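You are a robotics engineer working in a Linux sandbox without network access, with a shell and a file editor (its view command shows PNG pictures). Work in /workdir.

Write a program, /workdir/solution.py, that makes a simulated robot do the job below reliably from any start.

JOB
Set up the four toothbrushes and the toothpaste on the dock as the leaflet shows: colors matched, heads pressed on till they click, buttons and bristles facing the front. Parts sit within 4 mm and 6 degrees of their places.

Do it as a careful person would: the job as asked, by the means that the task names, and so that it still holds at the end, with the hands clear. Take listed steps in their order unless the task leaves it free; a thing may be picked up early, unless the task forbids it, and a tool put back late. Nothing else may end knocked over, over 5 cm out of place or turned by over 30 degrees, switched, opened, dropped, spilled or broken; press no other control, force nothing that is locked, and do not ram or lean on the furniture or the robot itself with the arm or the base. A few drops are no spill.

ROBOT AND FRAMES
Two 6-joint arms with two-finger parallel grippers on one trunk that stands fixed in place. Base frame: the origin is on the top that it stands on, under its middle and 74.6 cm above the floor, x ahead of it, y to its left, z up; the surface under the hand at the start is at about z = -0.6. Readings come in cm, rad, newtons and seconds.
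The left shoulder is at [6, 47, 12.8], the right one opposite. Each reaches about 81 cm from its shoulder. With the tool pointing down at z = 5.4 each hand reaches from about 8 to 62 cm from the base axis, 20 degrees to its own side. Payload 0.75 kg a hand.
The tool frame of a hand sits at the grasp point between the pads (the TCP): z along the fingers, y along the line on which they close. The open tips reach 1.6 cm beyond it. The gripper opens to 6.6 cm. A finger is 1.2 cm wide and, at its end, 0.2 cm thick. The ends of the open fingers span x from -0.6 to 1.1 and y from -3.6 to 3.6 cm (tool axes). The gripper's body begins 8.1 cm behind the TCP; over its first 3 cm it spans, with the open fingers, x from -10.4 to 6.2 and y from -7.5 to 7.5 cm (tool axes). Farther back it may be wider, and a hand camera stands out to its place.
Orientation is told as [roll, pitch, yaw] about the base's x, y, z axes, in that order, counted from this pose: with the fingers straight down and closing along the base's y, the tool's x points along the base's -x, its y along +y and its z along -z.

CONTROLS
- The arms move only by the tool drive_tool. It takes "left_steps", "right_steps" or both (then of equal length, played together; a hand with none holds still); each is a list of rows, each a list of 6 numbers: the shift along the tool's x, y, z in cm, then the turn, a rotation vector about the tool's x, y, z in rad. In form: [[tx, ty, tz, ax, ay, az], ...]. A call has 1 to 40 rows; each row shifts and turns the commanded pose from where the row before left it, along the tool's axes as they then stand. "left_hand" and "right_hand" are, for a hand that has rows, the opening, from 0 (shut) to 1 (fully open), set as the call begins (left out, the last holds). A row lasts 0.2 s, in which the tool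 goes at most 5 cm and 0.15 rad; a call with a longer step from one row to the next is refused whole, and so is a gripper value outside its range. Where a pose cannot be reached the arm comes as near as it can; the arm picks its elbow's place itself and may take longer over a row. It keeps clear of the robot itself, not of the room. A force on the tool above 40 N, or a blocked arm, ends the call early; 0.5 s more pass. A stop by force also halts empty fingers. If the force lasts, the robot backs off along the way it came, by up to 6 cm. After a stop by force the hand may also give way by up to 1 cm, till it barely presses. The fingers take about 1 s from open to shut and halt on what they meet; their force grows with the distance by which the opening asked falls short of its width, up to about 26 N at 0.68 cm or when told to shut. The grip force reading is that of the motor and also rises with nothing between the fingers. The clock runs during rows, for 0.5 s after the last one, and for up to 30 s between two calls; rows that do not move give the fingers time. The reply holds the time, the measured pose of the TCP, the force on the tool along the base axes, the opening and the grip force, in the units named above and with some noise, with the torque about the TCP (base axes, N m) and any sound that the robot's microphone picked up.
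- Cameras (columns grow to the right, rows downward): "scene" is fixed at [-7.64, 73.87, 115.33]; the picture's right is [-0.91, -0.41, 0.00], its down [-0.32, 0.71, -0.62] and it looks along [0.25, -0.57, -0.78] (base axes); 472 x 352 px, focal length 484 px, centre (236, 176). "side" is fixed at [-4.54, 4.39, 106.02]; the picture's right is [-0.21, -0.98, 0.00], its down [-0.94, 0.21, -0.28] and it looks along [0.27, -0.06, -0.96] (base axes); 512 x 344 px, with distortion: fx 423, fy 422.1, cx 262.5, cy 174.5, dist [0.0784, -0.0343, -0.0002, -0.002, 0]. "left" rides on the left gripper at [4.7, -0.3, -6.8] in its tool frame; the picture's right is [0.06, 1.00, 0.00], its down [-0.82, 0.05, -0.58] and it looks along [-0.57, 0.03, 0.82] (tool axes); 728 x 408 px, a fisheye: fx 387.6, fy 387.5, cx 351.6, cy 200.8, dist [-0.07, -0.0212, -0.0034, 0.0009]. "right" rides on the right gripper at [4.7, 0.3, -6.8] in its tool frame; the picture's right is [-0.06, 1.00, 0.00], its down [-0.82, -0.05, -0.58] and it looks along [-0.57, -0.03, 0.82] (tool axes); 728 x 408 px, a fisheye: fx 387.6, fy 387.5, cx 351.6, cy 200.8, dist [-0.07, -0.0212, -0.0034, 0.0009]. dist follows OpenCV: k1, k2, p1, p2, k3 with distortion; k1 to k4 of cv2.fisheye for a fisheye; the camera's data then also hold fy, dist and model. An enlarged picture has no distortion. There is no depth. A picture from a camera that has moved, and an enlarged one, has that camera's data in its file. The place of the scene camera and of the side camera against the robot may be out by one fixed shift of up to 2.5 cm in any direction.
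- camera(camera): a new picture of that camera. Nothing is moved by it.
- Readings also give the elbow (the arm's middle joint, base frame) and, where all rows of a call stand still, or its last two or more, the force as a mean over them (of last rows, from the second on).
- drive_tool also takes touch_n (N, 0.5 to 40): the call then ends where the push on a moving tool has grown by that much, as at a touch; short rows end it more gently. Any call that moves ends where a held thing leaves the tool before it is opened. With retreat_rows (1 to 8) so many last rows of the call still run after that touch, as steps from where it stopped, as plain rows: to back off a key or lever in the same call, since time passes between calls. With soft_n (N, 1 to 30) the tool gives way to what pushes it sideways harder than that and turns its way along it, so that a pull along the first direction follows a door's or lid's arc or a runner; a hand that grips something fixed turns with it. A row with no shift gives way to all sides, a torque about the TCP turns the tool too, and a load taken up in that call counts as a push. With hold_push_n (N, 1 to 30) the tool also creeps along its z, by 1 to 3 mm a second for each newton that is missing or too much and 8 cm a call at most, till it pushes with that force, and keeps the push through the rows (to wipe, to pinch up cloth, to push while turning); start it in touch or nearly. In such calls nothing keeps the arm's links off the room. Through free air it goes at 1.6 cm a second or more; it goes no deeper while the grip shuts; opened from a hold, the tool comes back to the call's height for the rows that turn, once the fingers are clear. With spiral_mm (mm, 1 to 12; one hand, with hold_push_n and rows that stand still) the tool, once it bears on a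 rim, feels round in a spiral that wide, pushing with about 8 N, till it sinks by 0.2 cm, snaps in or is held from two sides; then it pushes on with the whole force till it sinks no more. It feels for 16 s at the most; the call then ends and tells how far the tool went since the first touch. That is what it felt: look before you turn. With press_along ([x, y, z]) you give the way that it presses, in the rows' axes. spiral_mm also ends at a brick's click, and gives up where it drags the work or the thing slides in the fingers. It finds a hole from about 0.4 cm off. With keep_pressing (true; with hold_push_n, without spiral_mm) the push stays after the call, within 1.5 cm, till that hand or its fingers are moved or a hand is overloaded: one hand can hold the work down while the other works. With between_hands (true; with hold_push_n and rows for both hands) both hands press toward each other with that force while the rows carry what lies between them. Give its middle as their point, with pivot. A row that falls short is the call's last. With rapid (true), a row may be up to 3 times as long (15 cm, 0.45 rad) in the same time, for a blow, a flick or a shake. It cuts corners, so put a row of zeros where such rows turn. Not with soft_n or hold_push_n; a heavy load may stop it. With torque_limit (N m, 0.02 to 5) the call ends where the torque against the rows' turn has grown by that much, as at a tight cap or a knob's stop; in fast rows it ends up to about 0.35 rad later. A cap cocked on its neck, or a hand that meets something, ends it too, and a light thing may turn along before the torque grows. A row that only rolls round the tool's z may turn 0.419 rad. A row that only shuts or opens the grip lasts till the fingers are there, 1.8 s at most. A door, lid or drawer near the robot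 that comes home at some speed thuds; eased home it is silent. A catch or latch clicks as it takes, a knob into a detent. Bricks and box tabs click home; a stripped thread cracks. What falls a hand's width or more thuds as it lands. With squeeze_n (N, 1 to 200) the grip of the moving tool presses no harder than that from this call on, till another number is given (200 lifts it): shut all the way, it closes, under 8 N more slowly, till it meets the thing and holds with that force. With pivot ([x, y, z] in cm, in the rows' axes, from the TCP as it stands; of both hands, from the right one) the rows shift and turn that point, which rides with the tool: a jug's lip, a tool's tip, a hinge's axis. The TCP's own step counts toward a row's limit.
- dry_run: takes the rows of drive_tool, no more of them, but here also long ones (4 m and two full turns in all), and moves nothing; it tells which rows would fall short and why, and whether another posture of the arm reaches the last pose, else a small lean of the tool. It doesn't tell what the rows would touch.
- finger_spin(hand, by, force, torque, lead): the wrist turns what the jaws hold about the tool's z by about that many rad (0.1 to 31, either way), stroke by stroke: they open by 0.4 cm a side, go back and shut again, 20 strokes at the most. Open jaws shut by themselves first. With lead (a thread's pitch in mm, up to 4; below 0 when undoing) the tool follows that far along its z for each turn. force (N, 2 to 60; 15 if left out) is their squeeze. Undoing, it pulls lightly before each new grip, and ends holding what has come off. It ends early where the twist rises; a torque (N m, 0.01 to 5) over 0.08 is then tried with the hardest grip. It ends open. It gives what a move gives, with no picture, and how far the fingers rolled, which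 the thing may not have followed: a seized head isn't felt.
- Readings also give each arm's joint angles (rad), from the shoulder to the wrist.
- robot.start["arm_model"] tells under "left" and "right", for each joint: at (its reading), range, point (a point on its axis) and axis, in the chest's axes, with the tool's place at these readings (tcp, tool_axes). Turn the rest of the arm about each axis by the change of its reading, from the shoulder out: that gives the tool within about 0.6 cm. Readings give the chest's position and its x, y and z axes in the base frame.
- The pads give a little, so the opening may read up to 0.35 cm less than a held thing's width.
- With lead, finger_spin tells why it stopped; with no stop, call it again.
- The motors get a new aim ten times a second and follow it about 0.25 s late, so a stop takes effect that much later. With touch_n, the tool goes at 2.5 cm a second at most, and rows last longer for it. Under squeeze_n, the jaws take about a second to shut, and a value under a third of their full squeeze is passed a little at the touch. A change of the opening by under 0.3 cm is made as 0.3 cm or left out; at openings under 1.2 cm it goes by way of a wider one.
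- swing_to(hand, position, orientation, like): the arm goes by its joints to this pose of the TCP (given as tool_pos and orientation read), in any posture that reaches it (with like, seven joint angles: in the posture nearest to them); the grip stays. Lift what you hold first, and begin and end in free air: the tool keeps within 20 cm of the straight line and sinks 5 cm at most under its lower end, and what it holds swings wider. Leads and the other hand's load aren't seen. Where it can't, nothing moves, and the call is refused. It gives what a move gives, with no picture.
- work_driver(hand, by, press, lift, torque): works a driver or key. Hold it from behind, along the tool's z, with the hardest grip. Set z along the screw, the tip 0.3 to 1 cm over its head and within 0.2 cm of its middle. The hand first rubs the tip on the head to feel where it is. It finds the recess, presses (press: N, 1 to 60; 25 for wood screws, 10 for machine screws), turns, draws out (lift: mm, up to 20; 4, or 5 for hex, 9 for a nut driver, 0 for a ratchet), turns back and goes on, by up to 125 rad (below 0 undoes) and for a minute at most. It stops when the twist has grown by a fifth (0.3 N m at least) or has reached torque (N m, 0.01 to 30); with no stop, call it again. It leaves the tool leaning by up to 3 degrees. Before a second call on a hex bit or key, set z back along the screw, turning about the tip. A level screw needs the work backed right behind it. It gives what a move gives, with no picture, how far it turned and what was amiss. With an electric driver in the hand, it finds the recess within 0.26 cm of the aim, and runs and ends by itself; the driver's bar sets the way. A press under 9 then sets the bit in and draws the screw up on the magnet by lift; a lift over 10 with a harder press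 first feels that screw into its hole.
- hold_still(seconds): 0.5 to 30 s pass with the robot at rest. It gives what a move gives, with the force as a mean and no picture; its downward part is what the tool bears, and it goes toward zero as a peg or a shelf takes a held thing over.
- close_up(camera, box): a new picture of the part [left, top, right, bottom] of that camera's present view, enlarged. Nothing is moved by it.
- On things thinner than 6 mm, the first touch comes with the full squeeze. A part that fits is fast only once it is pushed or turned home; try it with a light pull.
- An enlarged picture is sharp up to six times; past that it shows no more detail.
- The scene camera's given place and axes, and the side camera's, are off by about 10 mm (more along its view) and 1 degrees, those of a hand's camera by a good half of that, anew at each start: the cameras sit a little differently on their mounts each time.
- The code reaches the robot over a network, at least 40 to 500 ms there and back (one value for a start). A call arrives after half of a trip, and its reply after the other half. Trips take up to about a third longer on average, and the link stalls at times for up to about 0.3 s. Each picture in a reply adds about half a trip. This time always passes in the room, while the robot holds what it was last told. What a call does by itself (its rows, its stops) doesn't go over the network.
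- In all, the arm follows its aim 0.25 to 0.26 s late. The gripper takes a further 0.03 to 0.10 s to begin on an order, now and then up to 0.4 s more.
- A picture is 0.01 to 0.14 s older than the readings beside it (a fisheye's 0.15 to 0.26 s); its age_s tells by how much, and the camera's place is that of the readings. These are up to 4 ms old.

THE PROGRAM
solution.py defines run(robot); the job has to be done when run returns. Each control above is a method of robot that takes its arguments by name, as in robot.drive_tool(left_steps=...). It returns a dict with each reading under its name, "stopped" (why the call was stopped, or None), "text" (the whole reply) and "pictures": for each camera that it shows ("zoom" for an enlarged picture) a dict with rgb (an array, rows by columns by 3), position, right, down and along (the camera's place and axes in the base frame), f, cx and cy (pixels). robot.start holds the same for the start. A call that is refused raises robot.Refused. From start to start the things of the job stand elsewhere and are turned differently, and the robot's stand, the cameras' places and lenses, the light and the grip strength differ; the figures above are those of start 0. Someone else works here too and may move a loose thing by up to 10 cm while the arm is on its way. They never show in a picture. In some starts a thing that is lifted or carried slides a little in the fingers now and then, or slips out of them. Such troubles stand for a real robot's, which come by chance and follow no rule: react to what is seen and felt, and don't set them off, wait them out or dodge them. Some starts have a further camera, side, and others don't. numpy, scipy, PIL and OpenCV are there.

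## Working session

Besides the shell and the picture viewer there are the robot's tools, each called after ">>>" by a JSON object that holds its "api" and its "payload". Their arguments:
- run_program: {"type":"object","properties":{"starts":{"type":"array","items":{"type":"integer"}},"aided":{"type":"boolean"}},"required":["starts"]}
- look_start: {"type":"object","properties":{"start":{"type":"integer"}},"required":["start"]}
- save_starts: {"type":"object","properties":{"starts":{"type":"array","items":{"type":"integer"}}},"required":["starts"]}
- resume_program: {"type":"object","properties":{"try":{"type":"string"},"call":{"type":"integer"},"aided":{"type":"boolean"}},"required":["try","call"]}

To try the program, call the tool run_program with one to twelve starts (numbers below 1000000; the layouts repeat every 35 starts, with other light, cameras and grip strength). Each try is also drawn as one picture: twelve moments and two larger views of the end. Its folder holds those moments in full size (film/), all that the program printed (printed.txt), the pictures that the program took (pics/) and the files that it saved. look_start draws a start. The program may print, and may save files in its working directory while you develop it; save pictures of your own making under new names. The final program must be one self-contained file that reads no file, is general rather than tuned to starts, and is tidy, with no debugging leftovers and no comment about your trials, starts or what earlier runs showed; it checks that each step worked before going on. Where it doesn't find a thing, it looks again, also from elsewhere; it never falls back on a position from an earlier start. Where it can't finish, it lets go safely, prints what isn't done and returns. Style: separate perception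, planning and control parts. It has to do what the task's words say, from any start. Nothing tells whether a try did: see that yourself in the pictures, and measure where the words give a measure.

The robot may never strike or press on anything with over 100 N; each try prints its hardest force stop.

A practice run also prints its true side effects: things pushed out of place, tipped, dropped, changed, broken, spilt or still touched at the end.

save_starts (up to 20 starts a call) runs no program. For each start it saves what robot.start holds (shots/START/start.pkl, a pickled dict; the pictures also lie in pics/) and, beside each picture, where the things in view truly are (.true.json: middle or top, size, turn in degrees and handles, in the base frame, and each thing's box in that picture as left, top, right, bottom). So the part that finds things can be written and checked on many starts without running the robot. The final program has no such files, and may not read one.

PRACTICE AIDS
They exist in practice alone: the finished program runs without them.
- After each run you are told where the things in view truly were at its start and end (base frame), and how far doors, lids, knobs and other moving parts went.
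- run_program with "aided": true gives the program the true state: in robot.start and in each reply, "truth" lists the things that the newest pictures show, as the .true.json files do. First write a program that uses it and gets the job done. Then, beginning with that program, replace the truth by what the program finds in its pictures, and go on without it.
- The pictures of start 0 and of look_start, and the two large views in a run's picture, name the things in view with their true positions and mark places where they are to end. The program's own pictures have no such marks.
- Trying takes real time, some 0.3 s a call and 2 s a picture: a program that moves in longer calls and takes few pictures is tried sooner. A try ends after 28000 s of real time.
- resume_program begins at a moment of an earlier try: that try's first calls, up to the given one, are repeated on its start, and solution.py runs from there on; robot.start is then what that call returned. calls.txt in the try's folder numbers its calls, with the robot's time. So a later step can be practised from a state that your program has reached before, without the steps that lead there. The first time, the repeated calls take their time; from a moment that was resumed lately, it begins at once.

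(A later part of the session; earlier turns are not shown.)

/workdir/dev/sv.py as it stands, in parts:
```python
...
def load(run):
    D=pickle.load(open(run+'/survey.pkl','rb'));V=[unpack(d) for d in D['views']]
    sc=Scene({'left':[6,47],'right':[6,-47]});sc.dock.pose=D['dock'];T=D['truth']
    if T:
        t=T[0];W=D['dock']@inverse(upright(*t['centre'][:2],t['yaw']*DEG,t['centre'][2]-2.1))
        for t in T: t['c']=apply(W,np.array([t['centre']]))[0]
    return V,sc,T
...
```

```bash
cd /workdir && cat src/30_fit.py src/35_search.py src/37_detect.py src/50_paths.py
```

```text
class Fit:
    """Where a shape was found: pose, its covariance, the share of its edges that were seen (score),
    and the share that could be seen at all (shown)."""

    def __init__(self, pose, cov, score, shown):
        self.pose, self.cov, self.score, self.shown = pose, cov, score, shown


def hidden(eye, points, screens):
    """Which points lie behind one of the screens, given as (shape, pose)."""
    result = np.zeros(len(points), bool)
    for shape, pose in screens:
        local = apply(inverse(pose), np.vstack([eye, points]))
        if (local.min(0) < shape.bounds[1]).all() and (local.max(0) > shape.bounds[0]).all():
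            result |= shape.hides(local[0], local[1:], 0.03)
    return result


def visible_edges(view, shape, pose, screens):
    """Edge samples of a shape that a view can show, and the share that they are of its outline."""
    samples = shape.outline(apply(inverse(pose), view.eye[None])[0])
    points = apply(pose, samples[:, :3])
    seen = view.shows(points)
    if seen.any():
        seen[seen] = ~hidden(view.eye, points[seen], screens)
    return samples[seen], samples[seen, 6].sum() / (samples[:, 6].sum() + 1e-9)


def edge_motion(view, pose, samples):
    """Pixels and picture normals of edge samples, and how a twist of the pose moves them along these."""
    relative = view.back @ pose
    points = apply(relative, samples[:, :3])
    tangents = samples[:, 3:6] @ relative[:3, :3].T
    flat = points[:, :2] / points[:, 2:]
    along = unit(tangents[:, :2] - flat * tangents[:, 2:])
    normals = np.stack([-along[:, 1], along[:, 0]], 1)
    pull = (np.c_[normals, -(normals * flat).sum(1)] * view.f / points[:, 2:]) @ relative[:3, :3]
    return flat * view.f + view.centre, normals, np.c_[pull, np.cross(samples[:, :3], pull)]


def align(motion, offsets, strengths, weights, pull, starts, width):
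    """Slide edge samples onto picture edges from several starts; return the best step and its information.

    Steps are in units of the prior's deviations, and `pull` is where the prior's middle lies."""
    trust = 60 / max(weights.sum(), 40)
    squares = (motion[:, :, None] * motion[:, None, :]).reshape(len(motion), -1)
    steps = starts
    for sigma in np.geomspace(max(width, 1.5), 1.2, 9 if width > 3 else 4):
        gaps = offsets - (steps @ motion.T).astype(np.float32)[..., None]
        shares = strengths * np.exp(gaps * gaps * np.float32(-0.5 / sigma ** 2))
        match = shares.max(2)
        shares *= (weights * trust / (shares.sum(2) + 0.25))[..., None] / sigma
        information = (shares.sum(2) @ squares).reshape(-1, 6, 6) + np.eye(6)
        steps = np.linalg.solve(information, ((shares * offsets).sum(2) @ motion + pull)[..., None])[..., 0]
    best = np.argmax(match @ weights / weights.sum() - 0.004 * ((steps - pull) ** 2).sum(1))
    return steps[best], information[best], match[best] @ weights / weights.sum()


def fit_shape(views, shape, pose, cov, screens=(), tries=40):
    """Fit a shape to the edges in the views, near a pose with the given covariance.

    `screens` lists (shape, pose) of things that may hide it."""
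    values, vectors = np.linalg.eigh(cov)
    root = vectors * np.sqrt(np.maximum(values, 1e-12))
    scatter = np.random.default_rng(0).normal(size=(tries, 6)) * 1.2
    scatter[0] = 0
    gone = np.zeros(6)
    for scale, count in ((1, tries), (0.25, max(1, tries // 4)), (0, 1)):
        found, shown = [], 0
        for view in views:
            samples, share = visible_edges(view, shape, pose, screens)
            if len(samples) >= 8:
                pixels, normals, motion = edge_motion(view, pose, samples)
                motion = motion @ root
                reach = int(np.clip(2.8 * scale * np.percentile(norm(motion), 80), 6, 110))
                found.append((motion, *view.edges_across(pixels, normals, reach), samples[:, 6]))
                shown = max(shown, share)
        if not found:
            return Fit(pose, cov, 0.0, 0.0)
        motion, offsets, strengths, weights = (np.concatenate(column) for column in zip(*found))
        width = min(0.6 * scale * np.median(norm(motion)), 25)
        step, information, score = align(motion, offsets, strengths, weights, -gone, scale * scatter[:count], width)
        pose = pose @ from_twist(root @ step)
        gone += step
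    return Fit(pose, root @ np.linalg.inv(information) @ root.T, score, shown)
def probe_contrast(view, cue, shape, stance, places):
    """How much more the cue shows on the shape than beside it, and the share of its probes that are
    in view, with the shape in one stance at each of the places (n x 3)."""
    rotation = (view.back @ stance)[:3, :3].astype(np.float32)
    origins = apply(view.back, places + stance[:3, 3]).T.astype(np.float32)
    x, y, z = shape.probes.astype(np.float32).T[..., None]
    across = unit(np.cross(origins.T, rotation[:, 2])).T if shape.slender else rotation[:, 0]
    right, down, depth = (origins[i] + x * across[i] + (y * rotation[i, 1] + z * rotation[i, 2]) for i in range(3))
    scale = np.float32(view.f) / np.maximum(depth, 1)
    column = np.clip(right * scale + float(view.centre[0] + 0.5), 0, cue.shape[1] - 1).astype(np.int32)
    row = np.clip(down * scale + float(view.centre[1] + 0.5), 0, cue.shape[0] - 1).astype(np.int32)
    values = cue.take(row * cue.shape[1] + column)
    seen = values.min(0) >= 0
    contrast = np.clip(np.minimum(values[0], values[1]) - np.maximum(values[2], values[3]), 0, 0.25) * 4
    return (contrast * seen).mean(0), seen.mean(0)


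def scan(views, shape, colour, stances, places, count):
    """The likeliest poses of a shape, among the given stances at the given places."""
    total, seen = np.zeros((2, len(stances), len(places)), np.float32)
    for view in views:
        pixels = view.project(places + [0, 0, apply(stances[0], shape.probes[:, 0])[:, 2].mean()])
        near = np.flatnonzero((np.abs(pixels - view.size / 2) < 0.58 * view.size).all(1))
        if len(near):
            cue = np.where(view.free > 0, view.cue(colour), np.float32(-1))
            cue[[0, -1]] = cue[:, [0, -1]] = -1
            for index, stance in enumerate(stances):
                contrast, share = probe_contrast(view, cue, shape, stance, places[near])
                total[index, near] += contrast
                seen[index, near] += share
    scores = total / (seen + 0.7)
    best, poses = scores.max(0), []
    while len(poses) < count and best.max() > 0.1:
        place = np.argmax(best)
        poses.append(shift(places[place]) @ stances[np.argmax(scores[:, place])])
        best[norm(places - places[place]) < 1.6] = 0
    return poses


def standing(count=1):
    """Upright stances, evenly turned."""
    return turn(2, np.arange(count) * 2 * np.pi / count)


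def lying(shape, count, tilt=np.pi / 2):
    """Stances of a slender thing on its side, with its middle over the origin."""
    foot = shape.radius(0) * np.sin(tilt)
    return standing(count) @ shift([-shape.height / 2 * np.sin(tilt), 0, foot]) @ turn(1, tilt)


class Calibration:
    """Finds the errors of both arms, and the dock's place, from the hand cameras' sightings of the dock."""

    def __init__(self, nominal):
        self.nominal = nominal
        self.sightings = {side: [] for side in SIDES}
        self.sizes = np.r_[Kinematics.ERROR_SIZES, Kinematics.ERROR_SIZES, 1e3, 1e3, 1e2]
        self.state = np.zeros(len(self.sizes))
        self.root = np.diag(self.sizes)

    def kinematics(self, side, state=None):
        errors = (self.state if state is None else state)[:36].reshape(2, 18)[SIDES.index(side)]
        return Kinematics(self.nominal[side].base[:3, 3], self.nominal[side].mount, errors)

    def dock_pose(self):
        return upright(*self.state[36:])

    def expected(self, side, q, state):
        """The dock's pose in the camera's frame."""
        return inverse(self.kinematics(side, state).camera(q)) @ upright(*state[36:])

    def doubt(self, side, q):
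        """Covariance of the dock's pose as the camera would see it from joint angles q (... x 6)."""
        back = inverse(self.expected(side, q, self.state))
        root = np.stack([to_twist(back @ self.expected(side, q, self.state + 0.01 * column)) / 0.01
                         for column in self.root.T], -1)
        return root @ np.swapaxes(root, -1, -2)

    def misfits(self, state):
        parts = [state / self.sizes]
        for side, sightings in self.sightings.items():
            if sightings:
                q, seen, weight = (np.array(column) for column in zip(*sightings))
                parts.append((weight @ to_twist(inverse(seen) @ self.expected(side, q, state))[..., None]).ravel())
        return np.concatenate(parts)

    def add(self, side, q, view, fit):
        if not any(self.sightings.values()):
            self.state[36:] = *fit.pose[:2, 3], yaw_of(fit.pose)
        weight = np.linalg.inv(np.linalg.cholesky(0.15 * fit.cov + SIGHTING_NOISE))
        self.sightings[side].append((q, view.back @ fit.pose, weight))
        for loss in ('linear', 'soft_l1'):
            result = least_squares(self.misfits, self.state, loss=loss, f_scale=3, x_scale='jac', max_nfev=6)
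            self.state = result.x
        self.root = np.linalg.cholesky(np.linalg.inv(result.jac.T @ result.jac))


SIGHTING_NOISE = np.diag(np.repeat([0.04, 0.0013], 3) ** 2)
def best_views(views, points, screens, count):
    """The views that show the points largest."""
    def merit(view):
        seen = view.shows(points)
        if seen.any():
            seen &= ~hidden(view.eye, points, screens)
        return seen.mean() ** 2 * view.f / norm(points.mean(0) - view.eye)

    merits = np.array([merit(view) for view in views])
    return [views[index] for index in np.argsort(-merits)[:count] if merits[index] > 0.4 * merits.max()]


def stances_of(shape):
    """The ways a thing may rest: lists of stances, each with how far it may be shifted and turned from them."""
    if shape is TRAY:
        return [(standing(72), [0.6, 0.6, 0.1], [0.003, 0.003, 0.04])]
    if shape is LEAFLET:
        return [(standing(120)[70:110] @ LEAFLET_LEAN, [0.8, 0.8, 0.1], [0.02, 0.02, 0.03])]
    if shape is RING:
        return [(np.array([up(0), up(0.6)]), 0.25, [0.05, 0.05, 0.001])]
    erect = (standing(), [0.25, 0.25, 0.2], [0.01, 0.01, 0.001])
    if shape is HEAD:
        flat = lying(HEAD, 36, 94 * DEG)
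        return [erect, (np.vstack([flat, up(0.6) @ flat]), 0.35, 0.12)]
    return [erect, (lying(shape, 36), [0.4, 0.4, 0.3], 0.07)]


def sightings_of(views, shape, colour, places, screens, count):
    """Fits of a shape at the likeliest places, for one way of resting after the other, best first."""
    for stances, shifts, turns in stances_of(shape):
        fits = []
        for pose in scan(views, shape, colour, stances, places, count):
            points = apply(pose, on_axis(np.linspace(0, shape.height, 5)) if shape.slender else shape.probes[:, 0])
            middle = shift(points.mean(0))
            chosen = best_views(views, points, screens, 4)
            either_way = shape is TRAY or (shape.slender and tilt_of(pose) > 1)
            for start in middle @ standing(2 if either_way else 1) @ inverse(middle) @ pose:
                fits.append(fit_shape(chosen, shape, start, spread(start, middle, shifts, turns), screens, tries=16))
        yield sorted(fits, key=lambda fit: -fit.score)
# ======================================================================================
# Planning
# ======================================================================================

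class Space:
    """The room that one arm has among the solids, with a given opening and load (shape, pose in the hand)."""

    FAR = 3.0
    JOINT_REACH = np.array([45, 45, 35, 25, 25, 22])

    def __init__(self, kinematics, solids, opening, load=None, floor=0.0):
        self.kinematics, self.floor = kinematics, floor
        self.solids = [(shape, inverse(pose)) for shape, pose in solids]
        self.balls = hand_balls(opening)
        if load is not None:
            shape, pose = load
            heights = np.arange(0.35, shape.height, 1.0)
            self.balls = np.vstack([self.balls, np.c_[apply(pose, on_axis(heights)), shape.radius(heights)]])

    def clearances(self, q):
        """Middles of the balls that cover the arm, and the free distance round each, for joint angles (n x 6)."""
        elbow, wrist, tool = self.kinematics.links(q)
        shoulder, elbow, wrist = self.kinematics.base[:3, 3], elbow[:, None, :3, 3], wrist[:, None, :3, 3]
        shares = np.array([[0], [0.18], [0.36], [0.54], [0.72]])
        links = np.hstack([elbow + shares[:-1] * (shoulder - elbow), elbow + shares[1:] * (wrist - elbow)])
        hand = apply(tool, self.balls[:, :3])
        middles, radii = np.hstack([hand, links]), np.r_[self.balls[:, 3], np.full(links.shape[1], 3.5)]
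        free = np.hstack([hand[..., 2] - self.floor, links[..., 2]])
        for shape, back in self.solids:
            free = np.minimum(free, shape.distance(middles @ back[:3, :3].T + back[:3, 3], self.FAR + 4))
        squares = (hand * hand).sum(2)[:, :, None] + (links * links).sum(2)[:, None] - 2 * hand @ links.swapaxes(1, 2)
        free[:, :hand.shape[1]] = np.minimum(free[:, :hand.shape[1]], np.sqrt(np.abs(squares.min(2))) - 3.5
                                             + 9 * (self.balls[:, 2] < -13))
        return middles, np.minimum(free - radii, self.FAR)

    def room(self, q):
        """The least free distance for each row of joint angles; -1 where they are out of range."""
        result = np.full(len(q), -1.0)
        usable = in_range(q)
        if usable.any():
            result[usable] = self.clearances(q[usable])[1].min(1)
        return result

    def length(self, first, last):
        return norm((last - first) * self.JOINT_REACH)

    def waypoints(self, q, count):
        """Random postures near q that are lifted or drawn back from it."""
        tool = self.kinematics.tool(q)
        size = RANDOM.uniform(2, 22, (count, 1))
        away = np.array([0, 0, 1]) - RANDOM.uniform(0, 0.9, (count, 1)) * tool[:3, 2] + RANDOM.normal(0, 0.2, (count, 3))
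        tucked = q + size / 22 * (np.r_[q[0], -0.5, 1.2, q[3:]] - q + RANDOM.normal(0, 0.2, (count, 6)))
        return np.vstack([self.kinematics.angles(shift(size * unit(away)) @ tool), tucked])

    def path(self, start, goal):
        """Joint angles, from start to goal, between which the arm can go straight and keep clear."""
        end_middles, end_free = self.clearances(np.array([start, goal]))

        def clear(q, margin):
            middles, free = self.clearances(q)
            needed = end_free[:, None] - 0.1 + 0.06 * margin * (norm(middles - end_middles[:, None]) - 0.5)
            return (free >= np.minimum(needed.min(0), margin)).all(1)

        for count, margin in ((8, 2.8), (20, 2.4), (40, 1.6), (50, 0.9)):
            nodes = np.vstack([self.waypoints(q, count) for q in (start, goal, (start + goal) / 2)])
            nodes = nodes[in_range(nodes)]
            nodes = np.vstack([start, goal, nodes[clear(nodes, margin)]])
            lengths = self.length(nodes[:, None], nodes) + 6
            checked = np.zeros(lengths.shape, bool)
            for _ in range(8 * count):
                before = dijkstra(lengths, indices=1, return_predecessors=True)[1]
                if before[0] < 0:
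                    break
                route = [0]
                while route[-1] != 1:
                    route.append(before[route[-1]])
                for a, b in zip(route, route[1:]):
                    if not checked[a, b] and not clear(np.linspace(nodes[a], nodes[b], int(lengths[a, b])), margin).all():
                        lengths[a, b] = lengths[b, a] = np.inf
                        break
                    checked[a, b] = True
                else:
                    return nodes[route]
        raise Setback('no clear path')


def in_range(q):
    return ((q > JOINT_LOW) & (q < JOINT_HIGH)).all(-1)


def vantages(kinematics, targets, distances, elevations):
    """Joint angles (nan if out of reach) from which the hand's camera looks at each target from a random side."""
    count = len(targets)
    camera = (shift(targets) @ turn(2, RANDOM.uniform(-np.pi, np.pi, count))
              @ turn(0, np.pi / 2 + RANDOM.uniform(*elevations, count) * DEG) @ turn(2, RANDOM.normal(0, 0.4, count))
              @ shift(on_axis(-RANDOM.uniform(*distances, count))) @ turn(0, -0.08))
    return kinematics.angles(camera @ inverse(kinematics.mount))


def in_frame(camera, points):
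    """Which points a hand's camera has in its picture, clear of the open fingers, from each of its poses."""
    local = apply(inverse(camera), points)
    x, y, z = np.abs(local[..., 0]), local[..., 1], local[..., 2]
    return (x < 0.8 * z) & (np.abs(y) < 0.55 * z) & ((y < -0.2 * z) | (x < 0.35 * z))
```

```bash
cd /workdir && cat src/70_control.py src/80_job.py dev/build.py dev/hooks.py dev/e_survey.py dev/sv.py dev/t.py dev/mock.py
```

```text
# ======================================================================================
# Control
# ======================================================================================

class Arm:
    """One arm with its gripper and camera.  `aim` is the commanded posture, `q` the one that is read."""

    # The soft joints stop short of their aim: by SAG for each N m of weight, and by friction against their way.
    SAG = np.array([0, 2.7, 2.3, 10, 10, 0]) * 1e-3
    LOAD_FRICTION = np.array([0, 1.1, 0.8, 0, 0, 0]) * 1e-3
    FRICTION = np.array([2, 5.2, 3, 2.5, 2.5, 2.4]) * 1e-3

    def __init__(self, robot, side):
        self.robot, self.side = robot, side
        self.lens = robot.start['pictures'][side]
        shoulder = np.add(robot.start['arm_model'][side]['point'][1], robot.start['chest position'])
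        self.nominal = Kinematics(shoulder + BASE_HEIGHT[:3, 3], inverse(self.read_tool(robot.start)) @ read_camera(self.lens))
        self.true = self.nominal
        self.note(robot.start)
        self.aim, self.way, self.trim = None, np.zeros(6), np.zeros(6)
        self.load = None

    def read_tool(self, reply):
        pose = shift(reply[f'{self.side}_tool_pos'])
        pose[:3, :3] = Rotation.from_euler('xyz', reply[f'{self.side}_orientation']).as_matrix()
        return BASE_HEIGHT @ pose @ DOWN

    def note(self, reply):
        self.reply = reply
        self.q = self.nominal.angles(self.read_tool(reply))
        self.width = reply[f'{self.side}_width']

    @property
    def tool(self):
        return self.true.tool(self.q)

    def lead(self, q, way):
        """How far the aim has to lie ahead of the joint angles q, for joints that go the given ways."""
        elbow, wrist, tool = self.nominal.links(q[..., None, :] + np.vstack([np.eye(6), np.zeros(6)]) * 1e-4)
        energy = 0.088 * (elbow[..., 2, 3] - tool[..., 2, 0]) + 0.083 * wrist[..., 2, 3] + 0.034 * tool[..., 2, 3]
        torque = (energy[..., :6] - energy[..., 6:]) / 1e-4
        return self.SAG * torque + way * (self.LOAD_FRICTION * np.abs(torque) + self.FRICTION)

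    def take_aim(self):
        """Command the present posture outright: the aim is not known at the start or after a stop."""
        self.aim = self.q + self.lead(self.q, 0)
        pose = inverse(BASE_HEIGHT) @ self.nominal.tool(self.aim) @ DOWN
        self.note(self.robot.swing_to(
            hand=self.side, position=pose[:3, 3].tolist(), like=np.insert(self.aim * MIRROR[self.side], 2, 0).tolist(),
            orientation=Rotation.from_matrix(pose[:3, :3]).as_euler('xyz').tolist()))

    def send(self, aims, **options):
        """Play the aims, one in each row."""
        for first in range(0, len(aims), 40):
            poses = self.nominal.tool(np.vstack([self.aim, aims[first:first + 40]]))
            rows = to_twist(inverse(poses[:-1]) @ poses[1:]).round(6)
            self.note(self.robot.drive_tool(**{f'{self.side}_steps': rows.tolist()}, **options))
            self.aim = aims[first:first + 40][-1]
            if self.reply['stopped']:
                reason = self.reply['stopped']
                self.take_aim()
                raise Setback(f'the {self.side} arm was stopped: {reason}')

    def follow(self, path, pace=1.0, push=0.0):
        """Go through the joint angles of a path, easing in and out; `push` is added to the last aim."""
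        path = np.vstack([np.linspace(a, b, 12, endpoint=False) for a, b in zip(path, path[1:])] + [path[-1]])
        poses = self.nominal.tool(path)
        steps = to_twist(inverse(poses[:-1]) @ poses[1:])
        effort = np.max([norm(steps[:, :3]) / 3.6, norm(steps[:, 3:]) / 0.115, np.abs(np.diff(path, axis=0)).max(1) / 0.2], 0)
        progress = np.r_[0, np.cumsum(effort + 1e-9)] / pace
        count = int(progress[-1] + 3)
        speeds = np.minimum(np.minimum(np.arange(1, count + 1) / 2, (count - 0.5 - np.arange(count)) / 3), 1)
        marks = np.cumsum(speeds) / speeds.sum()
        q = np.array([np.interp(marks * progress[-1], progress, joint) for joint in path.T]).T
        ways, turning_point = [], self.q
        for row in q:
            moved = np.abs(row - turning_point) > 0.001
            self.way = np.where(moved, np.sign(row - turning_point), self.way)
            turning_point = np.where(moved, row, turning_point)
            ways.append(self.way)
        aims = q + self.lead(q, np.array(ways)) + self.trim + marks[:, None] * push
        self.send(self.shorten(aims))

    def shorten(self, aims):
        """Split the steps between aims that are too long for a row."""
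        aims = np.vstack([self.aim, aims])
        poses = self.nominal.tool(aims)
        steps = to_twist(inverse(poses[:-1]) @ poses[1:])
        counts = 1 + np.maximum(norm(steps[:, :3]) / 4.8, norm(steps[:, 3:]) / 0.145).astype(int)
        return np.vstack([np.linspace(a, b, count + 1)[1:] for a, b, count in zip(aims, aims[1:], counts)])

    def learn(self):
        """After a move through free air, take over part of what the joints fell short by."""
        self.trim += 0.6 * (self.aim - self.q - self.lead(self.q, self.way) - self.trim)

    def line(self, *tools):
        """Joint angles along straight lines from the present pose through the given ones."""
        poses = np.vstack([between(a, b, np.linspace(0.2, 1, 5)) for a, b in zip((self.tool,) + tools, tools)])
        path = np.vstack([self.q, self.true.angles(poses)])
        if not np.abs(np.diff(path, axis=0)).max() < 0.7:
            raise Setback(f'the {self.side} arm cannot go straight there')
        return path

    def slide(self, *tools, pace=0.5):
        self.follow(self.line(*tools), pace)
        self.learn()

    def grip(self, opening, **options):
        self.send(self.aim[None], **{f'{self.side}_hand': float(np.clip(opening / FULL_OPENING, 0, 1))}, **options)

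    def look(self, points=None):
        """A view through the hand's camera, enlarged round the points if there are any."""
        height, width = self.lens['rgb'].shape[:2]
        pixels = np.array([[0.11 * width, 0], [0.87 * width, height]])
        if points is not None:
            local = apply(inverse(self.true.camera(self.q)), points)
            angle = np.minimum(np.arctan2(norm(local[:, :2]), local[:, 2]), 1.2)
            bent = angle * np.polyval([*self.lens['dist'][::-1], 1], angle ** 2)
            pixels = unit(local[:, :2]) * bent[:, None] * self.lens['f'] + [self.lens['cx'], self.lens['cy']]
        low = np.clip(pixels.min(0) - 8, 0, [width - 80, height - 80])
        high = np.clip(pixels.max(0) + 8, low + 80, [width, height])
        picture = self.robot.close_up(camera=self.side, box=[int(edge) for edge in (*low, *high)])['pictures']['zoom']
        self.q = self.nominal.angles(read_camera(picture) @ inverse(self.nominal.mount))
        view = View(picture, self.true.camera(self.q))
        for corners in finger_hulls(self.width):
            view.cover(apply(self.tool, corners), 0.008 * view.f)
        return view


BASE_HEIGHT = up(0.6)


def read_camera(picture):
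    pose = shift(picture['position'])
    pose[:3, :3] = Rotation.from_matrix(np.array([picture['right'], picture['down'], picture['along']]).T).as_matrix()
    return BASE_HEIGHT @ pose
# ======================================================================================
# The job
# ======================================================================================

WORK_AREA = (-6, -68), (66, 56)
ABOVE_ALL = 19.0


class Cell:
    """The robot at its table: moves the arms safely and keeps the scene up to date."""

    def __init__(self, robot):
        self.arms = {side: Arm(robot, side) for side in SIDES}
        self.scene = Scene({side: arm.nominal.base[:3, 3] for side, arm in self.arms.items()})
        self.floor = ABOVE_ALL
        self.views = []

    def space(self, arm, opening=None, without=(), loaded=True):
        other = SIDES[1 - SIDES.index(arm.side)]
        solids = self.scene.solids(without) + [(PARKED_ARM, self.scene.bases[other])]
        if self.scene.leaflet.pose is None:
            solids.append((Shape('unseen').box([52, -70, 0], [99, 70, 30]), np.eye(4)))
        return Space(arm.true, solids, arm.width if opening is None else opening, arm.load if loaded else None, self.floor)

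    def travel(self, arm, q):
        for other in self.arms.values():
            if other is not arm:
                self.park(other)
        arm.follow(self.space(arm).path(arm.q, q))
        arm.learn()

    def park(self, arm):
        rest = np.array([0, -0.7, 1.7, 0, 1.7, 0])
        if np.abs(arm.q - rest).max() > 0.1:
            arm.follow(self.space(arm).path(arm.q, rest))

    def wake(self):
        """Lift both hands over everything and draw them back."""
        for arm in self.arms.values():
            arm.take_aim()
            arm.grip(FULL_OPENING)
            inward = (arm.true.base - arm.tool)[:3, 3] * [1, 1, 0]
            rise = max(30 - arm.tool[2, 3], 1)
            arm.slide(shift(unit(inward) * max(norm(inward) - 30, 0) + [0, 0, rise]) @ arm.tool, pace=1)

    def find_dock(self, view, places):
        fits = [fit_shape([view], DOCK, pose, spread(pose, pose, [0.5, 0.5, 1.2], [0.06, 0.06, 0.04]), tries=80)
                for pose in scan([view], DOCK, 'white', standing(72)[:36], places, 3) for pose in pose @ standing(2)]
        return max(fits, key=lambda fit: fit.score * (fit.shown > 0.5), default=Fit(None, None, 0, 0))

    def calibrate(self):
        """Sight the dock from many sides with each hand, to learn where the hands and cameras truly are."""
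        calibration = Calibration({side: arm.nominal for side, arm in self.arms.items()})
        dock, taken = self.scene.dock, []
        for side, arm in self.arms.items():
            for _ in range(30):
                if len(calibration.sightings[side]) == 10:
                    break
                unknown = dock.pose is None
                target = [31, 4, 0] + RANDOM.normal(0, min(2 * len(taken), 9), 3) * [1, 1, 0] if unknown else dock.middle
                q = vantages(arm.true, target + RANDOM.normal(0, 1, (900, 3)), (36, 42) if unknown else (26, 38), (40, 88))
                q = q[self.space(arm).room(q) > 2][:150]
                if unknown:
                    worth = -arm.true.camera(q)[:, 2, 2]
                else:
                    worth = np.linalg.slogdet(calibration.doubt(side, q) + SIGHTING_NOISE)[1] - 0.5 * norm(q - arm.q)
                self.travel(arm, q[np.argmax(worth)])
                view = arm.look()
                taken.append((view, arm, arm.q))
                fit = Fit(None, None, 0, 0)
                if not unknown:
                    fit = fit_shape([view], DOCK, dock.pose, calibration.doubt(side, arm.q) + 9 * SIGHTING_NOISE, tries=80)
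                if fit.score < 0.6:
                    places = np.pad(grid((8, -25), (52, 32), 1), ((0, 0), (0, 1)))
                    fit = max(fit, self.find_dock(view, places), key=lambda fit: fit.score)
                LOG('cal', side, len(q), fit.score, fit.shown)
                if fit.score > 0.6 and fit.shown > 0.5:
                    calibration.add(side, arm.q, view, fit)
                    dock.pose = calibration.dock_pose()
                    for each in self.arms.values():
                        each.true = calibration.kinematics(each.side)
            else:
                raise Setback('the dock was not found')
        for view, arm, q in taken:
            view.place(arm.true.camera(q))
            self.views.append(view)
        LOG('state', calibration.state, norm(calibration.root))

    def survey(self, points, count):
        """Take new views that together show the points (n x 3) best."""
        views, seen = [], np.zeros(len(points))
        for arm in sorted(self.arms.values(), key=lambda arm: -abs(arm.q[0])):
            own = points[:, 1] * np.sign(arm.true.base[1, 3]) >= 0
            for _ in range(round(count * own.mean())):
                q = vantages(arm.true, RANDOM.choice(points[own], 500), (28, 42), (50, 90))
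                q = q[self.space(arm).room(q) > 2]
                cameras = arm.true.camera(q)
                gain = in_frame(cameras, points) * np.minimum(1, 40 / norm(points - cameras[:, None, :3, 3])) ** 3
                worth = gain[:, own] @ 0.25 ** seen[own]
                best = np.argmax(worth * (1 - 0.04 * norm(q - arm.q)))
                self.travel(arm, q[best])
                views.append(arm.look())
                seen += gain[best]
        return views
import glob,sys,re
src='\n\n'.join(open(f).read() for f in sorted(glob.glob('/workdir/src/*.py')))
open('/workdir/dev/lib.py','w').write(src+'\nLOG=lambda *a:None\nSHOW=lambda *a:None\n')
if 'final' in sys.argv: open('/workdir/solution.py','w').write(re.sub(r'(?m)^ *(LOG|SHOW)\(.*\n','',src))
elif len(sys.argv)>1:
    open('/workdir/solution.py','w').write(src.replace('def run(robot)','def run_job(robot)')+'\n\n'+open('/workdir/dev/'+sys.argv[1]+'.py').read()+'''
def run(robot):
    import sys,traceback;sys.path.insert(0,'/workdir/dev');import hooks
    dev=hooks.Dev(robot,globals())
    try: experiment(dev)
    except Exception: LOG(traceback.format_exc());print(traceback.format_exc()[-300:])
''')
"""development hooks: logging and saving of views"""
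import sys,pickle,time,traceback,numpy as np,cv2
np.set_printoptions(precision=3,suppress=True,linewidth=200)
class Dev:
    def __init__(s,robot,G):
        s.f=open('log.txt','a');s.G=G;s.n=0;s.t=0;s.truth=robot.start.get('truth');s.calls=0;s.robot=robot;s.start=robot.start;s.Refused=robot.Refused
        G['LOG']=s.log;G['SHOW']=s.show;G['DEV']=s
    def __getattr__(s,name):
        def call(**k):
            s.calls+=1;r=getattr(s.robot,name)(**k);s.t=r.get('time_s',s.t);s.truth=r.get('truth',s.truth);s.last=r;return r
        return call
    def log(s,*a):
        print('%4d %6.1f %5.0f'%(s.calls,s.t,time.process_time()),*[round(float(x),3) if isinstance(x,(float,np.floating)) else x for x in a],file=s.f,flush=True)
    def show(s,tag,view,*pairs):
        im=view.rgb[...,::-1].copy()
        for (shape,pose),col in zip(pairs,[(0,255,0),(0,0,255),(255,255,0),(0,255,255)]*9):
            if pose is None: continue
            e,_=s.G['visible_edges'](view,shape,pose,())
            for u in view.project(s.G['apply'](pose,e[:,:3])): cv2.circle(im,tuple(int(a) for a in np.round(u*8)),10,col,-1,cv2.LINE_AA,3)
        cv2.drawContours(im,cv2.findContours(view.free,cv2.RETR_LIST,cv2.CHAIN_APPROX_SIMPLE)[0],-1,(255,0,255),1)
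        cv2.imwrite('v%04d_%s.jpg'%(s.calls,tag.replace(' ','_')),im)
        pickle.dump((s.pack(view),[(a.name,b) for a,b in pairs],s.truth),open('v%04d.pkl'%s.calls,'wb'))
    def pack(s,v): return dict(rgb=cv2.imencode('.png',v.rgb)[1],free=cv2.imencode('.png',v.free)[1],f=v.f,centre=v.centre,pose=v.pose)
def experiment(robot):
    import pickle
    c=Cell(robot);c.wake();c.calibrate()
    pts=np.pad(grid(*WORK_AREA,4),((0,0),(0,1)),constant_values=2);pts=pts[np.min([norm(pts-b[:3,3]) for b in c.scene.bases.values()],0)>11]
    c.views+=c.survey(pts,10);LOG('surveyed')
    pickle.dump(dict(views=[DEV.pack(v) for v in c.views],dock=c.scene.dock.pose,truth=robot.start.get('truth')),open('survey.pkl','wb'))
import sys; sys.path.insert(0,'/workdir/dev')
import lib,pickle,time,glob
from lib import *
from mont import mont
np.set_printoptions(precision=2,suppress=True,linewidth=180)
def unpack(d):
    v=View.__new__(View);v.rgb=cv2.imdecode(d['rgb'],-1);v.free=cv2.imdecode(d['free'],-1);v.f=d['f'];v.centre=d['centre'];v.size=np.array(v.rgb.shape[1::-1]);v.place(d['pose']);return v
def load(run):
    D=pickle.load(open(run+'/survey.pkl','rb'));V=[unpack(d) for d in D['views']]
    sc=Scene({'left':[6,47],'right':[6,-47]});sc.dock.pose=D['dock'];T=D['truth']
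    if T:
        t=T[0];W=D['dock']@inverse(upright(*t['centre'][:2],t['yaw']*DEG,t['centre'][2]-2.1))
        for t in T: t['c']=apply(W,np.array([t['centre']]))[0]
    return V,sc,T
def draw(v,shape,pose,im=None,col=(0,255,0),screens=()):
    im=v.rgb[...,::-1].copy() if im is None else im
    s,_=visible_edges(v,shape,pose,screens)
    for u in v.project(apply(pose,s[:,:3])): cv2.circle(im,tuple(int(a) for a in np.round(u*8)),6,col,-1,cv2.LINE_AA,3)
    return im
def stack(ims):
    w=max(i.shape[1] for i in ims);return np.vstack([np.pad(i,((0,3),(0,w-i.shape[1]),(0,0))) for i in ims])
from sv import *
for run in sorted(glob.glob('/workdir/runs/01[01]_*'))[int(sys.argv[1])::2]:
    V,sc,T=load(run);print(run[-12:])
    for group in [[sc.leaflet],[sc.tray],sc.steps[4]]+[[p] for p in sc.steps[0]+sc.steps[1]]+[sc.steps[2],sc.steps[3]]:
        th=group[0];t0=time.time();big=th.shape in(TRAY,LEAFLET)
        places=sc.ground(grid(*WORK_AREA,1 if big else .8 if th.shape in(HANDLE,PASTE) else .4))
        if sc.leaflet.pose is not None: places=places[LEAFLET.distance(apply(inverse(sc.leaflet.pose),places),1)>.5]
        o=''
        for fits in sightings_of(V[-10:]+V[:20:5],th.shape,th.colour,places,sc.screens(),2 if len(group)==1 else 6):
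            for f in fits[:2 if len(group)==1 else 6]:
                c=(f.pose@up(th.shape.height/2))[:3,3];e=min([norm(t['c']-c) for t in T if th.shape.name in t['name'] and not (th.shape is HEAD and 'cover' in t['name'])]+[9])
                o+=' %.2f/%.1f'%(f.score,e)
            o+=' |'
            if len(group)==1: th.pose=fits[0].pose;break
        print('  %s%s %.0fs'%(th.shape.name[:4],o,time.time()-t0),end='\n' if len(group)>1 or th.colour in('orange','teal') else '')
import sys; sys.path.insert(0,'/workdir/dev')
import lib,pickle,time
from lib import *
np.set_printoptions(precision=2,suppress=True,linewidth=180)
class R:
    def __init__(s,no): s.start=pickle.load(open(f'/workdir/shots/{no}/start.pkl','rb'))
if __name__=='__main__':
    c=Cell(R(0))
    for arm in c.arms.values():
      for d in ((36,42),(26,38)):
        t=time.time();q=vantages(arm.true,np.array([31,4,0])+RANDOM.normal(0,1,(900,3)),d,(40,88));r=c.space(arm).room(q);print(in_range(q).sum(),(r>2).sum(),time.time()-t)
        q=q[r>2]
        for i in range(4): t=time.time();p=c.space(arm).path(q[i],q[i+1]);print('  ',len(p),time.time()-t,q[i])
```

View /workdir/start0/pics/000_side.png

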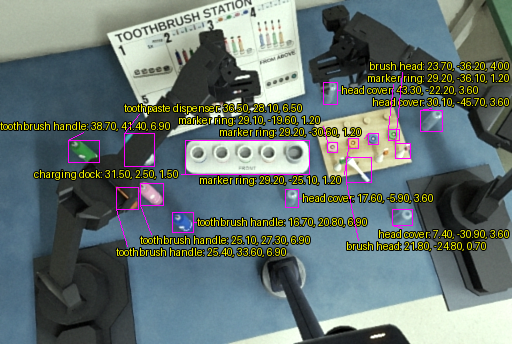

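```bash
cd /workdir && cat dev/mont.py && cat dev/layouts.py && ls shots | tr '\n' ' ' && python3 -c "
import json,glob
f=sorted(glob.glob('shots/0/pics/*true.json'));print(f)
for t in json.load(open(f[-1])): print(t)
"
```

```text
import cv2,numpy as np,sys
def mont(ims,cols,scale=1,labels=None):
    ims=[cv2.resize(i,None,fx=scale,fy=scale,interpolation=cv2.INTER_CUBIC if scale>1 else cv2.INTER_AREA) for i in ims]
    h=max(i.shape[0] for i in ims);w=max(i.shape[1] for i in ims)
    rows=(len(ims)+cols-1)//cols
    o=np.zeros((rows*h,cols*w,3),np.uint8)
    for k,i in enumerate(ims):
        if i.ndim==2: i=cv2.cvtColor(i,cv2.COLOR_GRAY2BGR)
        i=i.copy()
        if labels: cv2.putText(i,str(labels[k]),(3,15),0,0.5,(0,255,255),1)
        o[k//cols*h:k//cols*h+i.shape[0],k%cols*w:k%cols*w+i.shape[1]]=i
    return o
if __name__=='__main__':
    out,cols,scale=sys.argv[1],int(sys.argv[2]),float(sys.argv[3])
    fs=sys.argv[4:]
    cv2.imwrite(out,mont([cv2.imread(f) for f in fs],cols,scale,['/'.join(f.replace('/pics','').split('/')[-2:]) for f in fs]))
import json,glob,pickle,sys
def things(s):
    T={}
    for f in glob.glob(f'/workdir/shots/{s}/pics/*.true.json'):
        for t in json.load(open(f))['things']:
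            T[(t['name'],tuple(t['centre']))]=t
    return sorted(T.values(),key=lambda t:t['name'])
if __name__=='__main__':
  for s in range(35):
    T=things(s)
    if not T: continue
    st=pickle.load(open(f'/workdir/shots/{s}/start.pkl','rb'))
    print('==',s,list(st['pictures'])[-1],'sh',st['arm_model']['left']['point'][1],st['chest position'])
    for n in sorted(set(t['name'] for t in T)):
        if n in('marker ring',): continue
        print('  ',n.split()[-1],' '.join('(%.0f,%.0f%s y%d%s)'%(t['centre'][0],t['centre'][1],',%.1f'%t['centre'][2] if n in('brush head','charging dock') else '',t['yaw'],' T%d'%t['tilt'] if t['tilt'] else '') for t in T if t['name']==n))
0 1 10 1001 1002 1003 1004 1005 1006 11 12 13 14 15 16 17 18 19 2 20 21 22 23 24 26 27 28 29 30 31 32 33 34 4 5 50007 50008 50009 50010 6 60 7 8 9 900011 900012 900013 900014 900015 ['shots/0/pics/000_left.true.json', 'shots/0/pics/000_right.true.json', 'shots/0/pics/000_scene.true.json', 'shots/0/pics/000_side.true.json']
time_s
things
```

```bash
cd /workdir && python3 dev/layouts.py | cut -c1-150 | awk '/^==/{printf "\n%s %s:", $1,$2; next} {sub(/^ +/," "); printf "%s", $0}' | cut -c1-420 | head -36; python3 -c "
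import json
for t in json.load(open('shots/0/pics/000_side.true.json'))['things'][:3]: print(t)
"
```

```text
== 0: head (22,-25,0.7 y-77 T97) (24,-36,4.0 y-90) dock (32,2,1.5 y-102) cover (43,-22 y163) (30,-46 y-96) (7,-31 y-145) (18,-6 y34) handle (17,21 y-98) (25,27 y-61) (39,41 y-101) (25,34 y-94) dispenser (36,28 y-177)
== 1: head (30,-18,0.7 y-32 T86) (32,-37,4.1 y-82) dock (34,4,1.6 y-82) cover (20,-7 y3) (55,-39 y-155) (53,-21 y103) (47,-44 y5) handle (22,34 y-112) (30,23 y-77) (33,39 y-78) (40,31 y-98) dispenser (38,39 y86)
== 2: head (27,-26,4.2 y-90) (25,-35,1.1 y-12 T94) dock (33,7,1.7 y-49) cover (16,-33 y-74) (36,-46 y147) (14,-20 y-153) (41,-16 y154) handle (19,26 y-56) (14,22 y-119) (21,32 y-120) (39,26 y-52) dispenser (47,30 y23)
== 4: head (24,-25,4.2 y-96) (30,-45,0.3 y134 T94) dock (29,1,1.7 y67) cover (16,-38 y-94) (48,-42 y71) (4,-16 y-83) (36,-51 y105) handle (19,31 y-104) (15,18 y-80) (25,28 y-126) (31,30 y-60) dispenser (51,25 y-87)
== 5: head (24,-23,1.3 y152 T94) (22,-42,0.9 y-110 T100) dock (30,6,1.8 y13) cover (40,-44 y-122 T90) (16,-30 y-129) (37,-13 y-125) (48,-32 y-95) handle (24,34 y-76) (23,21 y-66) (51,28 y-129) (47,19 y-120) dispenser (30,23 y-7)
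== 6: head (33,-38,1.4 y170 T94) (41,-60,0.6 y-1 T94) dock (30,-10,1.9 y-67) cover (7,-30 y-158) (53,-23 y-170) (24,-56 y75) (54,-45 y-174) handle (11,9 y-70) (16,3 y-69) (16,13 y-96) (25,19 y-118) dispenser (44,-3 y-55)
== 7: head (34,-30,1.4 y-154 T94) (20,-43,0.6 y140 T94) dock (39,1,2.0 y-108) cover (18,-8 y-17) (59,-25 y167) (32,-38 y138) (25,-14 y145) handle (34,21 y-120) (21,24 y-100) (29,34 y-110) (25,15 y-77) dispenser (26,-1 y-88)
== 8: head (28,-18,4.3 y-80) (21,-32,0.4 y46 T94) dock (19,11,1.8 y109) cover (10,-0 y1) (40,-24 y-173) (21,-26 y-158) (33,1 y-145) handle (0,30 y-100) (2,19 y-40) (15,32 y-66) (7,32 y-67) dispenser (5,14 y-86)
== 9: head (19,-20,0.5 y-125 T98) (21,-33,3.9 y-91) dock (30,7,1.4 y-88) cover (2,-32 y-40) (43,-19 y-144) (11,-34 y-124) (48,-36 y149) handle (18,33 y-115) (18,28 y-92) (25,45 y-76) (20,22 y-112) dispenser (40,6 y-62)
== 10: head (29,-19,0.8 y67 T94) (25,-45,0.0 y-16 T94) dock (38,7,1.3 y-92) cover (24,6 y-21) (54,-28 y23) (46,-10 y145) (8,0 y152) handle (26,34 y-116) (29,22 y-63) (52,41 y-117) (32,33 y-122) dispenser (13,14 y-3)
== 11: head (27,-19,3.6 y-96) (28,-40,-0.2 y-111 T94) dock (29,9,1.1 y81) cover (8,-15 y37) (42,9 y115) (38,-39 y-67) (44,1 y139) handle (44,29 y-111) (21,31 y-127) (46,40 y-85) (46,21 y-81) dispenser (51,30 y-103)
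== 12: head (17,-21,0.7 y-12 T94) (13,-33,3.7 y-103) dock (24,4,1.2 y-47) cover (5,-21 y141) (47,-29 y-44) (34,-26 y98) (22,-12 y130) handle (34,23 y-140) (29,32 y-78) (44,27 y-75) (42,18 y-91) dispenser (31,40 y-95)
== 13: head (38,-24,4.5 y-84) (39,-38,0.7 y-114 T94) dock (21,4,2.0 y-42) cover (4,-28 y123) (11,-20 y-162) (22,-41 y32) (6,-16 y119) handle (13,28 y-115) (19,27 y-65) (32,40 y-50) (26,24 y-92) dispenser (4,34 y-89)
== 14: head (28,-31,4.0 y-85) (28,-48,0.1 y78 T95) dock (32,-1,1.5 y-82) cover (40,-34 y-81) (41,-38 y16) (43,3 y-128) (50,-36 y-48) handle (22,32 y-61) (27,20 y-86) (33,36 y-74) (20,25 y-124) dispenser (50,25 y129)
== 15: head (28,-19,3.8 y-79) (31,-30,3.8 y-79) dock (25,7,1.3 y28) cover (15,-18 y-3) (11,-24 y-78) (48,-24 y69) (37,-37 y135) handle (7,34 y-100) (12,26 y-49) (20,48 y-111) (31,29 y-45) dispenser (23,25 y42)
== 16: head (30,-20,0.9 y-142 T94) (30,-39,0.5 y-57 T100) dock (33,9,1.4 y178) cover (40,-7 y-175) (9,-15 y27) (59,-18 y-135) (18,-14 y-88) handle (25,36 y-59) (21,18 y-92) (40,37 y-92) (31,26 y-113) dispenser (23,24 y-11)
== 17: head (24,-16,0.7 y86 T100) (21,-36,4.1 y-100) dock (33,3,1.6 y-97) cover (7,-11 y-54) (14,-38 y-110) (42,-27 y83) (45,-10 y-135) handle (23,29 y-103) (15,26 y-79) (43,40 y-123) (43,30 y-136) dispenser (44,21 y-115)
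== 18: head (28,-22,1.2 y160 T94) (26,-35,0.9 y-122 T100) dock (30,18,1.8 y2) cover (40,3 y129) (35,0 y-175) (23,1 y145) (47,-11 y130) handle (15,29 y-96) (21,29 y-81) (46,46 y-123) (45,30 y-85) dispenser (18,42 y94)
== 19: head (29,-30,0.9 y179 T95) (30,-43,4.0 y-91) dock (39,-4,1.5 y-90) cover (28,-52 y-155) (17,-35 y-45) (17,-10 y162) (44,-50 y77) handle (29,28 y-91) (22,12 y-127) (30,34 y-52) (32,20 y-61) dispenser (52,28 y137)
== 20: head (16,-13,1.4 y151 T94) (16,-27,4.4 y-92) dock (36,11,1.9 y-94) cover (48,4 y-151) (44,-10 y-103) (40,-19 y-16) (21,-35 y-3) handle (30,40 y-126) (20,22 y-130) (46,28 y-97) (35,33 y-130) dispenser (44,46 y54)
== 21: head (22,-23,4.1 y-91) (23,-38,0.8 y156 T86) dock (24,2,1.6 y-127) cover (40,-20 y-64) (40,-27 y-106) (22,-51 y-90) (40,-47 y167) handle (18,28 y-111) (21,22 y-107) (31,34 y-99) (34,28 y-57) dispenser (41,18 y-106)
== 22: head (28,-28,4.4 y-91) (25,-50,0.6 y-78 T94) dock (33,-1,1.9 y-90) cover (44,-14 y145) (15,-2 y-22) (49,-33 y72) (15,-21 y132) handle (24,30 y-103) (18,11 y-81) (36,36 y-100) (24,20 y-114) dispenser (21,-3 y14)
== 23: head (30,-27,3.8 y-105) (29,-36,0.7 y51 T94) dock (37,3,1.3 y96) cover (14,-9 y-179) (18,-15 y-37) (48,-14 y-104) (52,-20 y61) handle (33,24 y-56) (22,23 y-118) (26,32 y-76) (35,34 y-102) dispenser (46,18 y-3)
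== 24: head (26,-20,4.0 y-97) (23,-31,0.7 y117 T90) dock (37,6,1.5 y-94) cover (53,-20 y32) (45,-30 y-87) (12,-16 y-144) (47,-6 y-68) handle (34,42 y-130) (19,25 y-118) (31,34 y-84) (40,26 y-70) dispenser (48,34 y166)
== 26: head (25,-22,3.8 y-90) (26,-31,0.7 y-132 T94) dock (29,13,1.3 y90) cover (50,-1 y-116) (15,11 y89) (11,-14 y77) (49,-23 y51) handle (23,42 y-62) (20,27 y-130) (45,34 y-118) (50,30 y-65) dispenser (46,9 y13)
== 27: head (30,-25,0.9 y-137 T94) (34,-40,4.0 y-75) dock (29,-2,1.5 y103) cover (60,-20 y-33) (14,-5 y4) (40,2 y151) (46,-50 y-108) handle (19,26 y-92) (9,20 y-56) (20,32 y-80) (26,28 y-55) dispenser (37,24 y17)
== 28: head (21,-25,1.1 y-175 T94) (20,-35,4.2 y-101) dock (34,1,1.7 y-101) cover (28,13 y-14) (40,-14 y-11) (12,-10 y-156) (40,-23 y-117) handle (24,27 y-129) (33,23 y-113) (54,33 y-123) (46,15 y-78) dispenser (17,21 y-163)
== 29: head (28,-23,1.2 y-179 T98) (34,-38,4.5 y-77) dock (21,4,2.0 y-19) cover (40,-46 y-159) (20,-13 y12) (17,-40 y79) (27,-11 y-3) handle (19,33 y-69) (22,21 y-74) (36,37 y-47) (32,33 y-72) dispenser (40,29 y-156)
== 30: head (22,-26,1.4 y108 T94) (19,-42,1.0 y-61 T100) dock (34,3,1.9 y-96) cover (41,-12 y-1) (19,0 y48) (42,-24 y21) (43,-35 y-35) handle (24,30 y-90) (29,24 y-100) (53,32 y-73) (36,28 y-132) dispenser (22,16 y41)
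== 31: head (28,-13,1.0 y113 T90) (35,-29,4.2 y-64) dock (34,16,1.7 y-78) cover (49,-5 y-126) (44,8 y-82) (26,1 y55) (50,2 y-88) handle (18,27 y-81) (25,36 y-104) (31,47 y-108) (41,28 y-88) dispenser (10,14 y-117)
== 32: head (26,-22,3.9 y-93) (25,-33,3.9 y-93) dock (32,12,1.4 y-140) cover (17,-17 y24) (46,-26 y-146) (49,-9 y21) (6,-33 y-86) handle (27,41 y-61) (33,31 y-118) (45,42 y-82) (53,31 y-59) dispenser (24,33 y-57)
== 33: head (25,-20,0.2 y171 T100) (22,-38,0.5 y-129 T95) dock (35,4,1.1 y-95) cover (44,-11 y100) (20,-4 y165) (10,-8 y9) (50,-35 y-17) handle (18,28 y-67) (22,18 y-82) (31,36 y-122) (28,25 y-127) dispenser (52,28 y-157)
== 34: head (31,-28,3.8 y-86) (33,-42,0.4 y-27 T100) dock (30,8,1.3 y96) cover (42,15 y-112) (41,-8 y101) (54,-26 y-37) (10,-27 y150) handle (12,32 y-84) (15,27 y-56) (22,31 y-91) (28,29 y-115) dispenser (49,26 y115)
{'name': 'charging dock', 'centre': [31.5, 2.5, 1.5], 'size': [32.0, 9.0, 4.2], 'yaw': -102.0, 'tilt': 0, 'foot_top_z': [-0.6, 3.6], 'box': [185, 140, 309, 174]}
{'name': 'toothbrush handle', 'centre': [16.7, 20.8, 6.9], 'size': [2.9, 2.9, 15.0], 'yaw': -98.0, 'tilt': 0, 'foot_top_z': [-0.6, 14.4], 'box': [172, 212, 193, 232]}
{'name': 'marker ring', 'centre': [29.2, -30.6, 1.2], 'size': [2.6, 2.6, 0.7], 'yaw': -90.0, 'tilt': 0, 'foot_top_z': [0.8, 1.5], 'box': [368, 133, 378, 144]}
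```

```bash
cd /workdir && ls view | head -80 | tr '\n' ' '; ls runs/007_start5 runs/007_start0 | tr '\n' ' '
```

```text
a.png b.png c.png runs/007_start0: calls.txt film film.png log.pkl pics printed.txt solution.py v00_grip0.png v01_fing0.png v02_grip-90.png v03_fing-90.png v04_grip-180.png v05_fing-180.png v06_grip-45.png v07_fing-45.png v08_grip90.png v09_fing90.png v10_grip45.png v11_fing45.png v12_open4.png v13_own4.png v14_open1.png v15_own1.png v16_open0.png v17_own0.png  runs/007_start5: calls.txt film film.png log.pkl pics printed.txt solution.py v00_handle.png v01_htop.png v02_hbot.png v03_paste.png v04_dock.png v05_button.png v06_button.png v07_shaft.png v08_head.png v09_tray.png v10_head.png v11_head.png v12_cover.png v13_headbase.png v14_cover.png v15_ring.png v16_headup.png v17_head.png v18_dock.png v19_socket.png 
```

```bash
cd /workdir && python3 dev/mont.py view/a.png 4 0.45 runs/007_start5/{v00_handle,v07_shaft,v08_head,v09_tray,v10_head,v13_headbase,v14_cover,v17_head}.png runs/007_start0/{v00_grip0,v02_grip-90,v14_open1,v15_own1}.png
```

```text
(no output)
```

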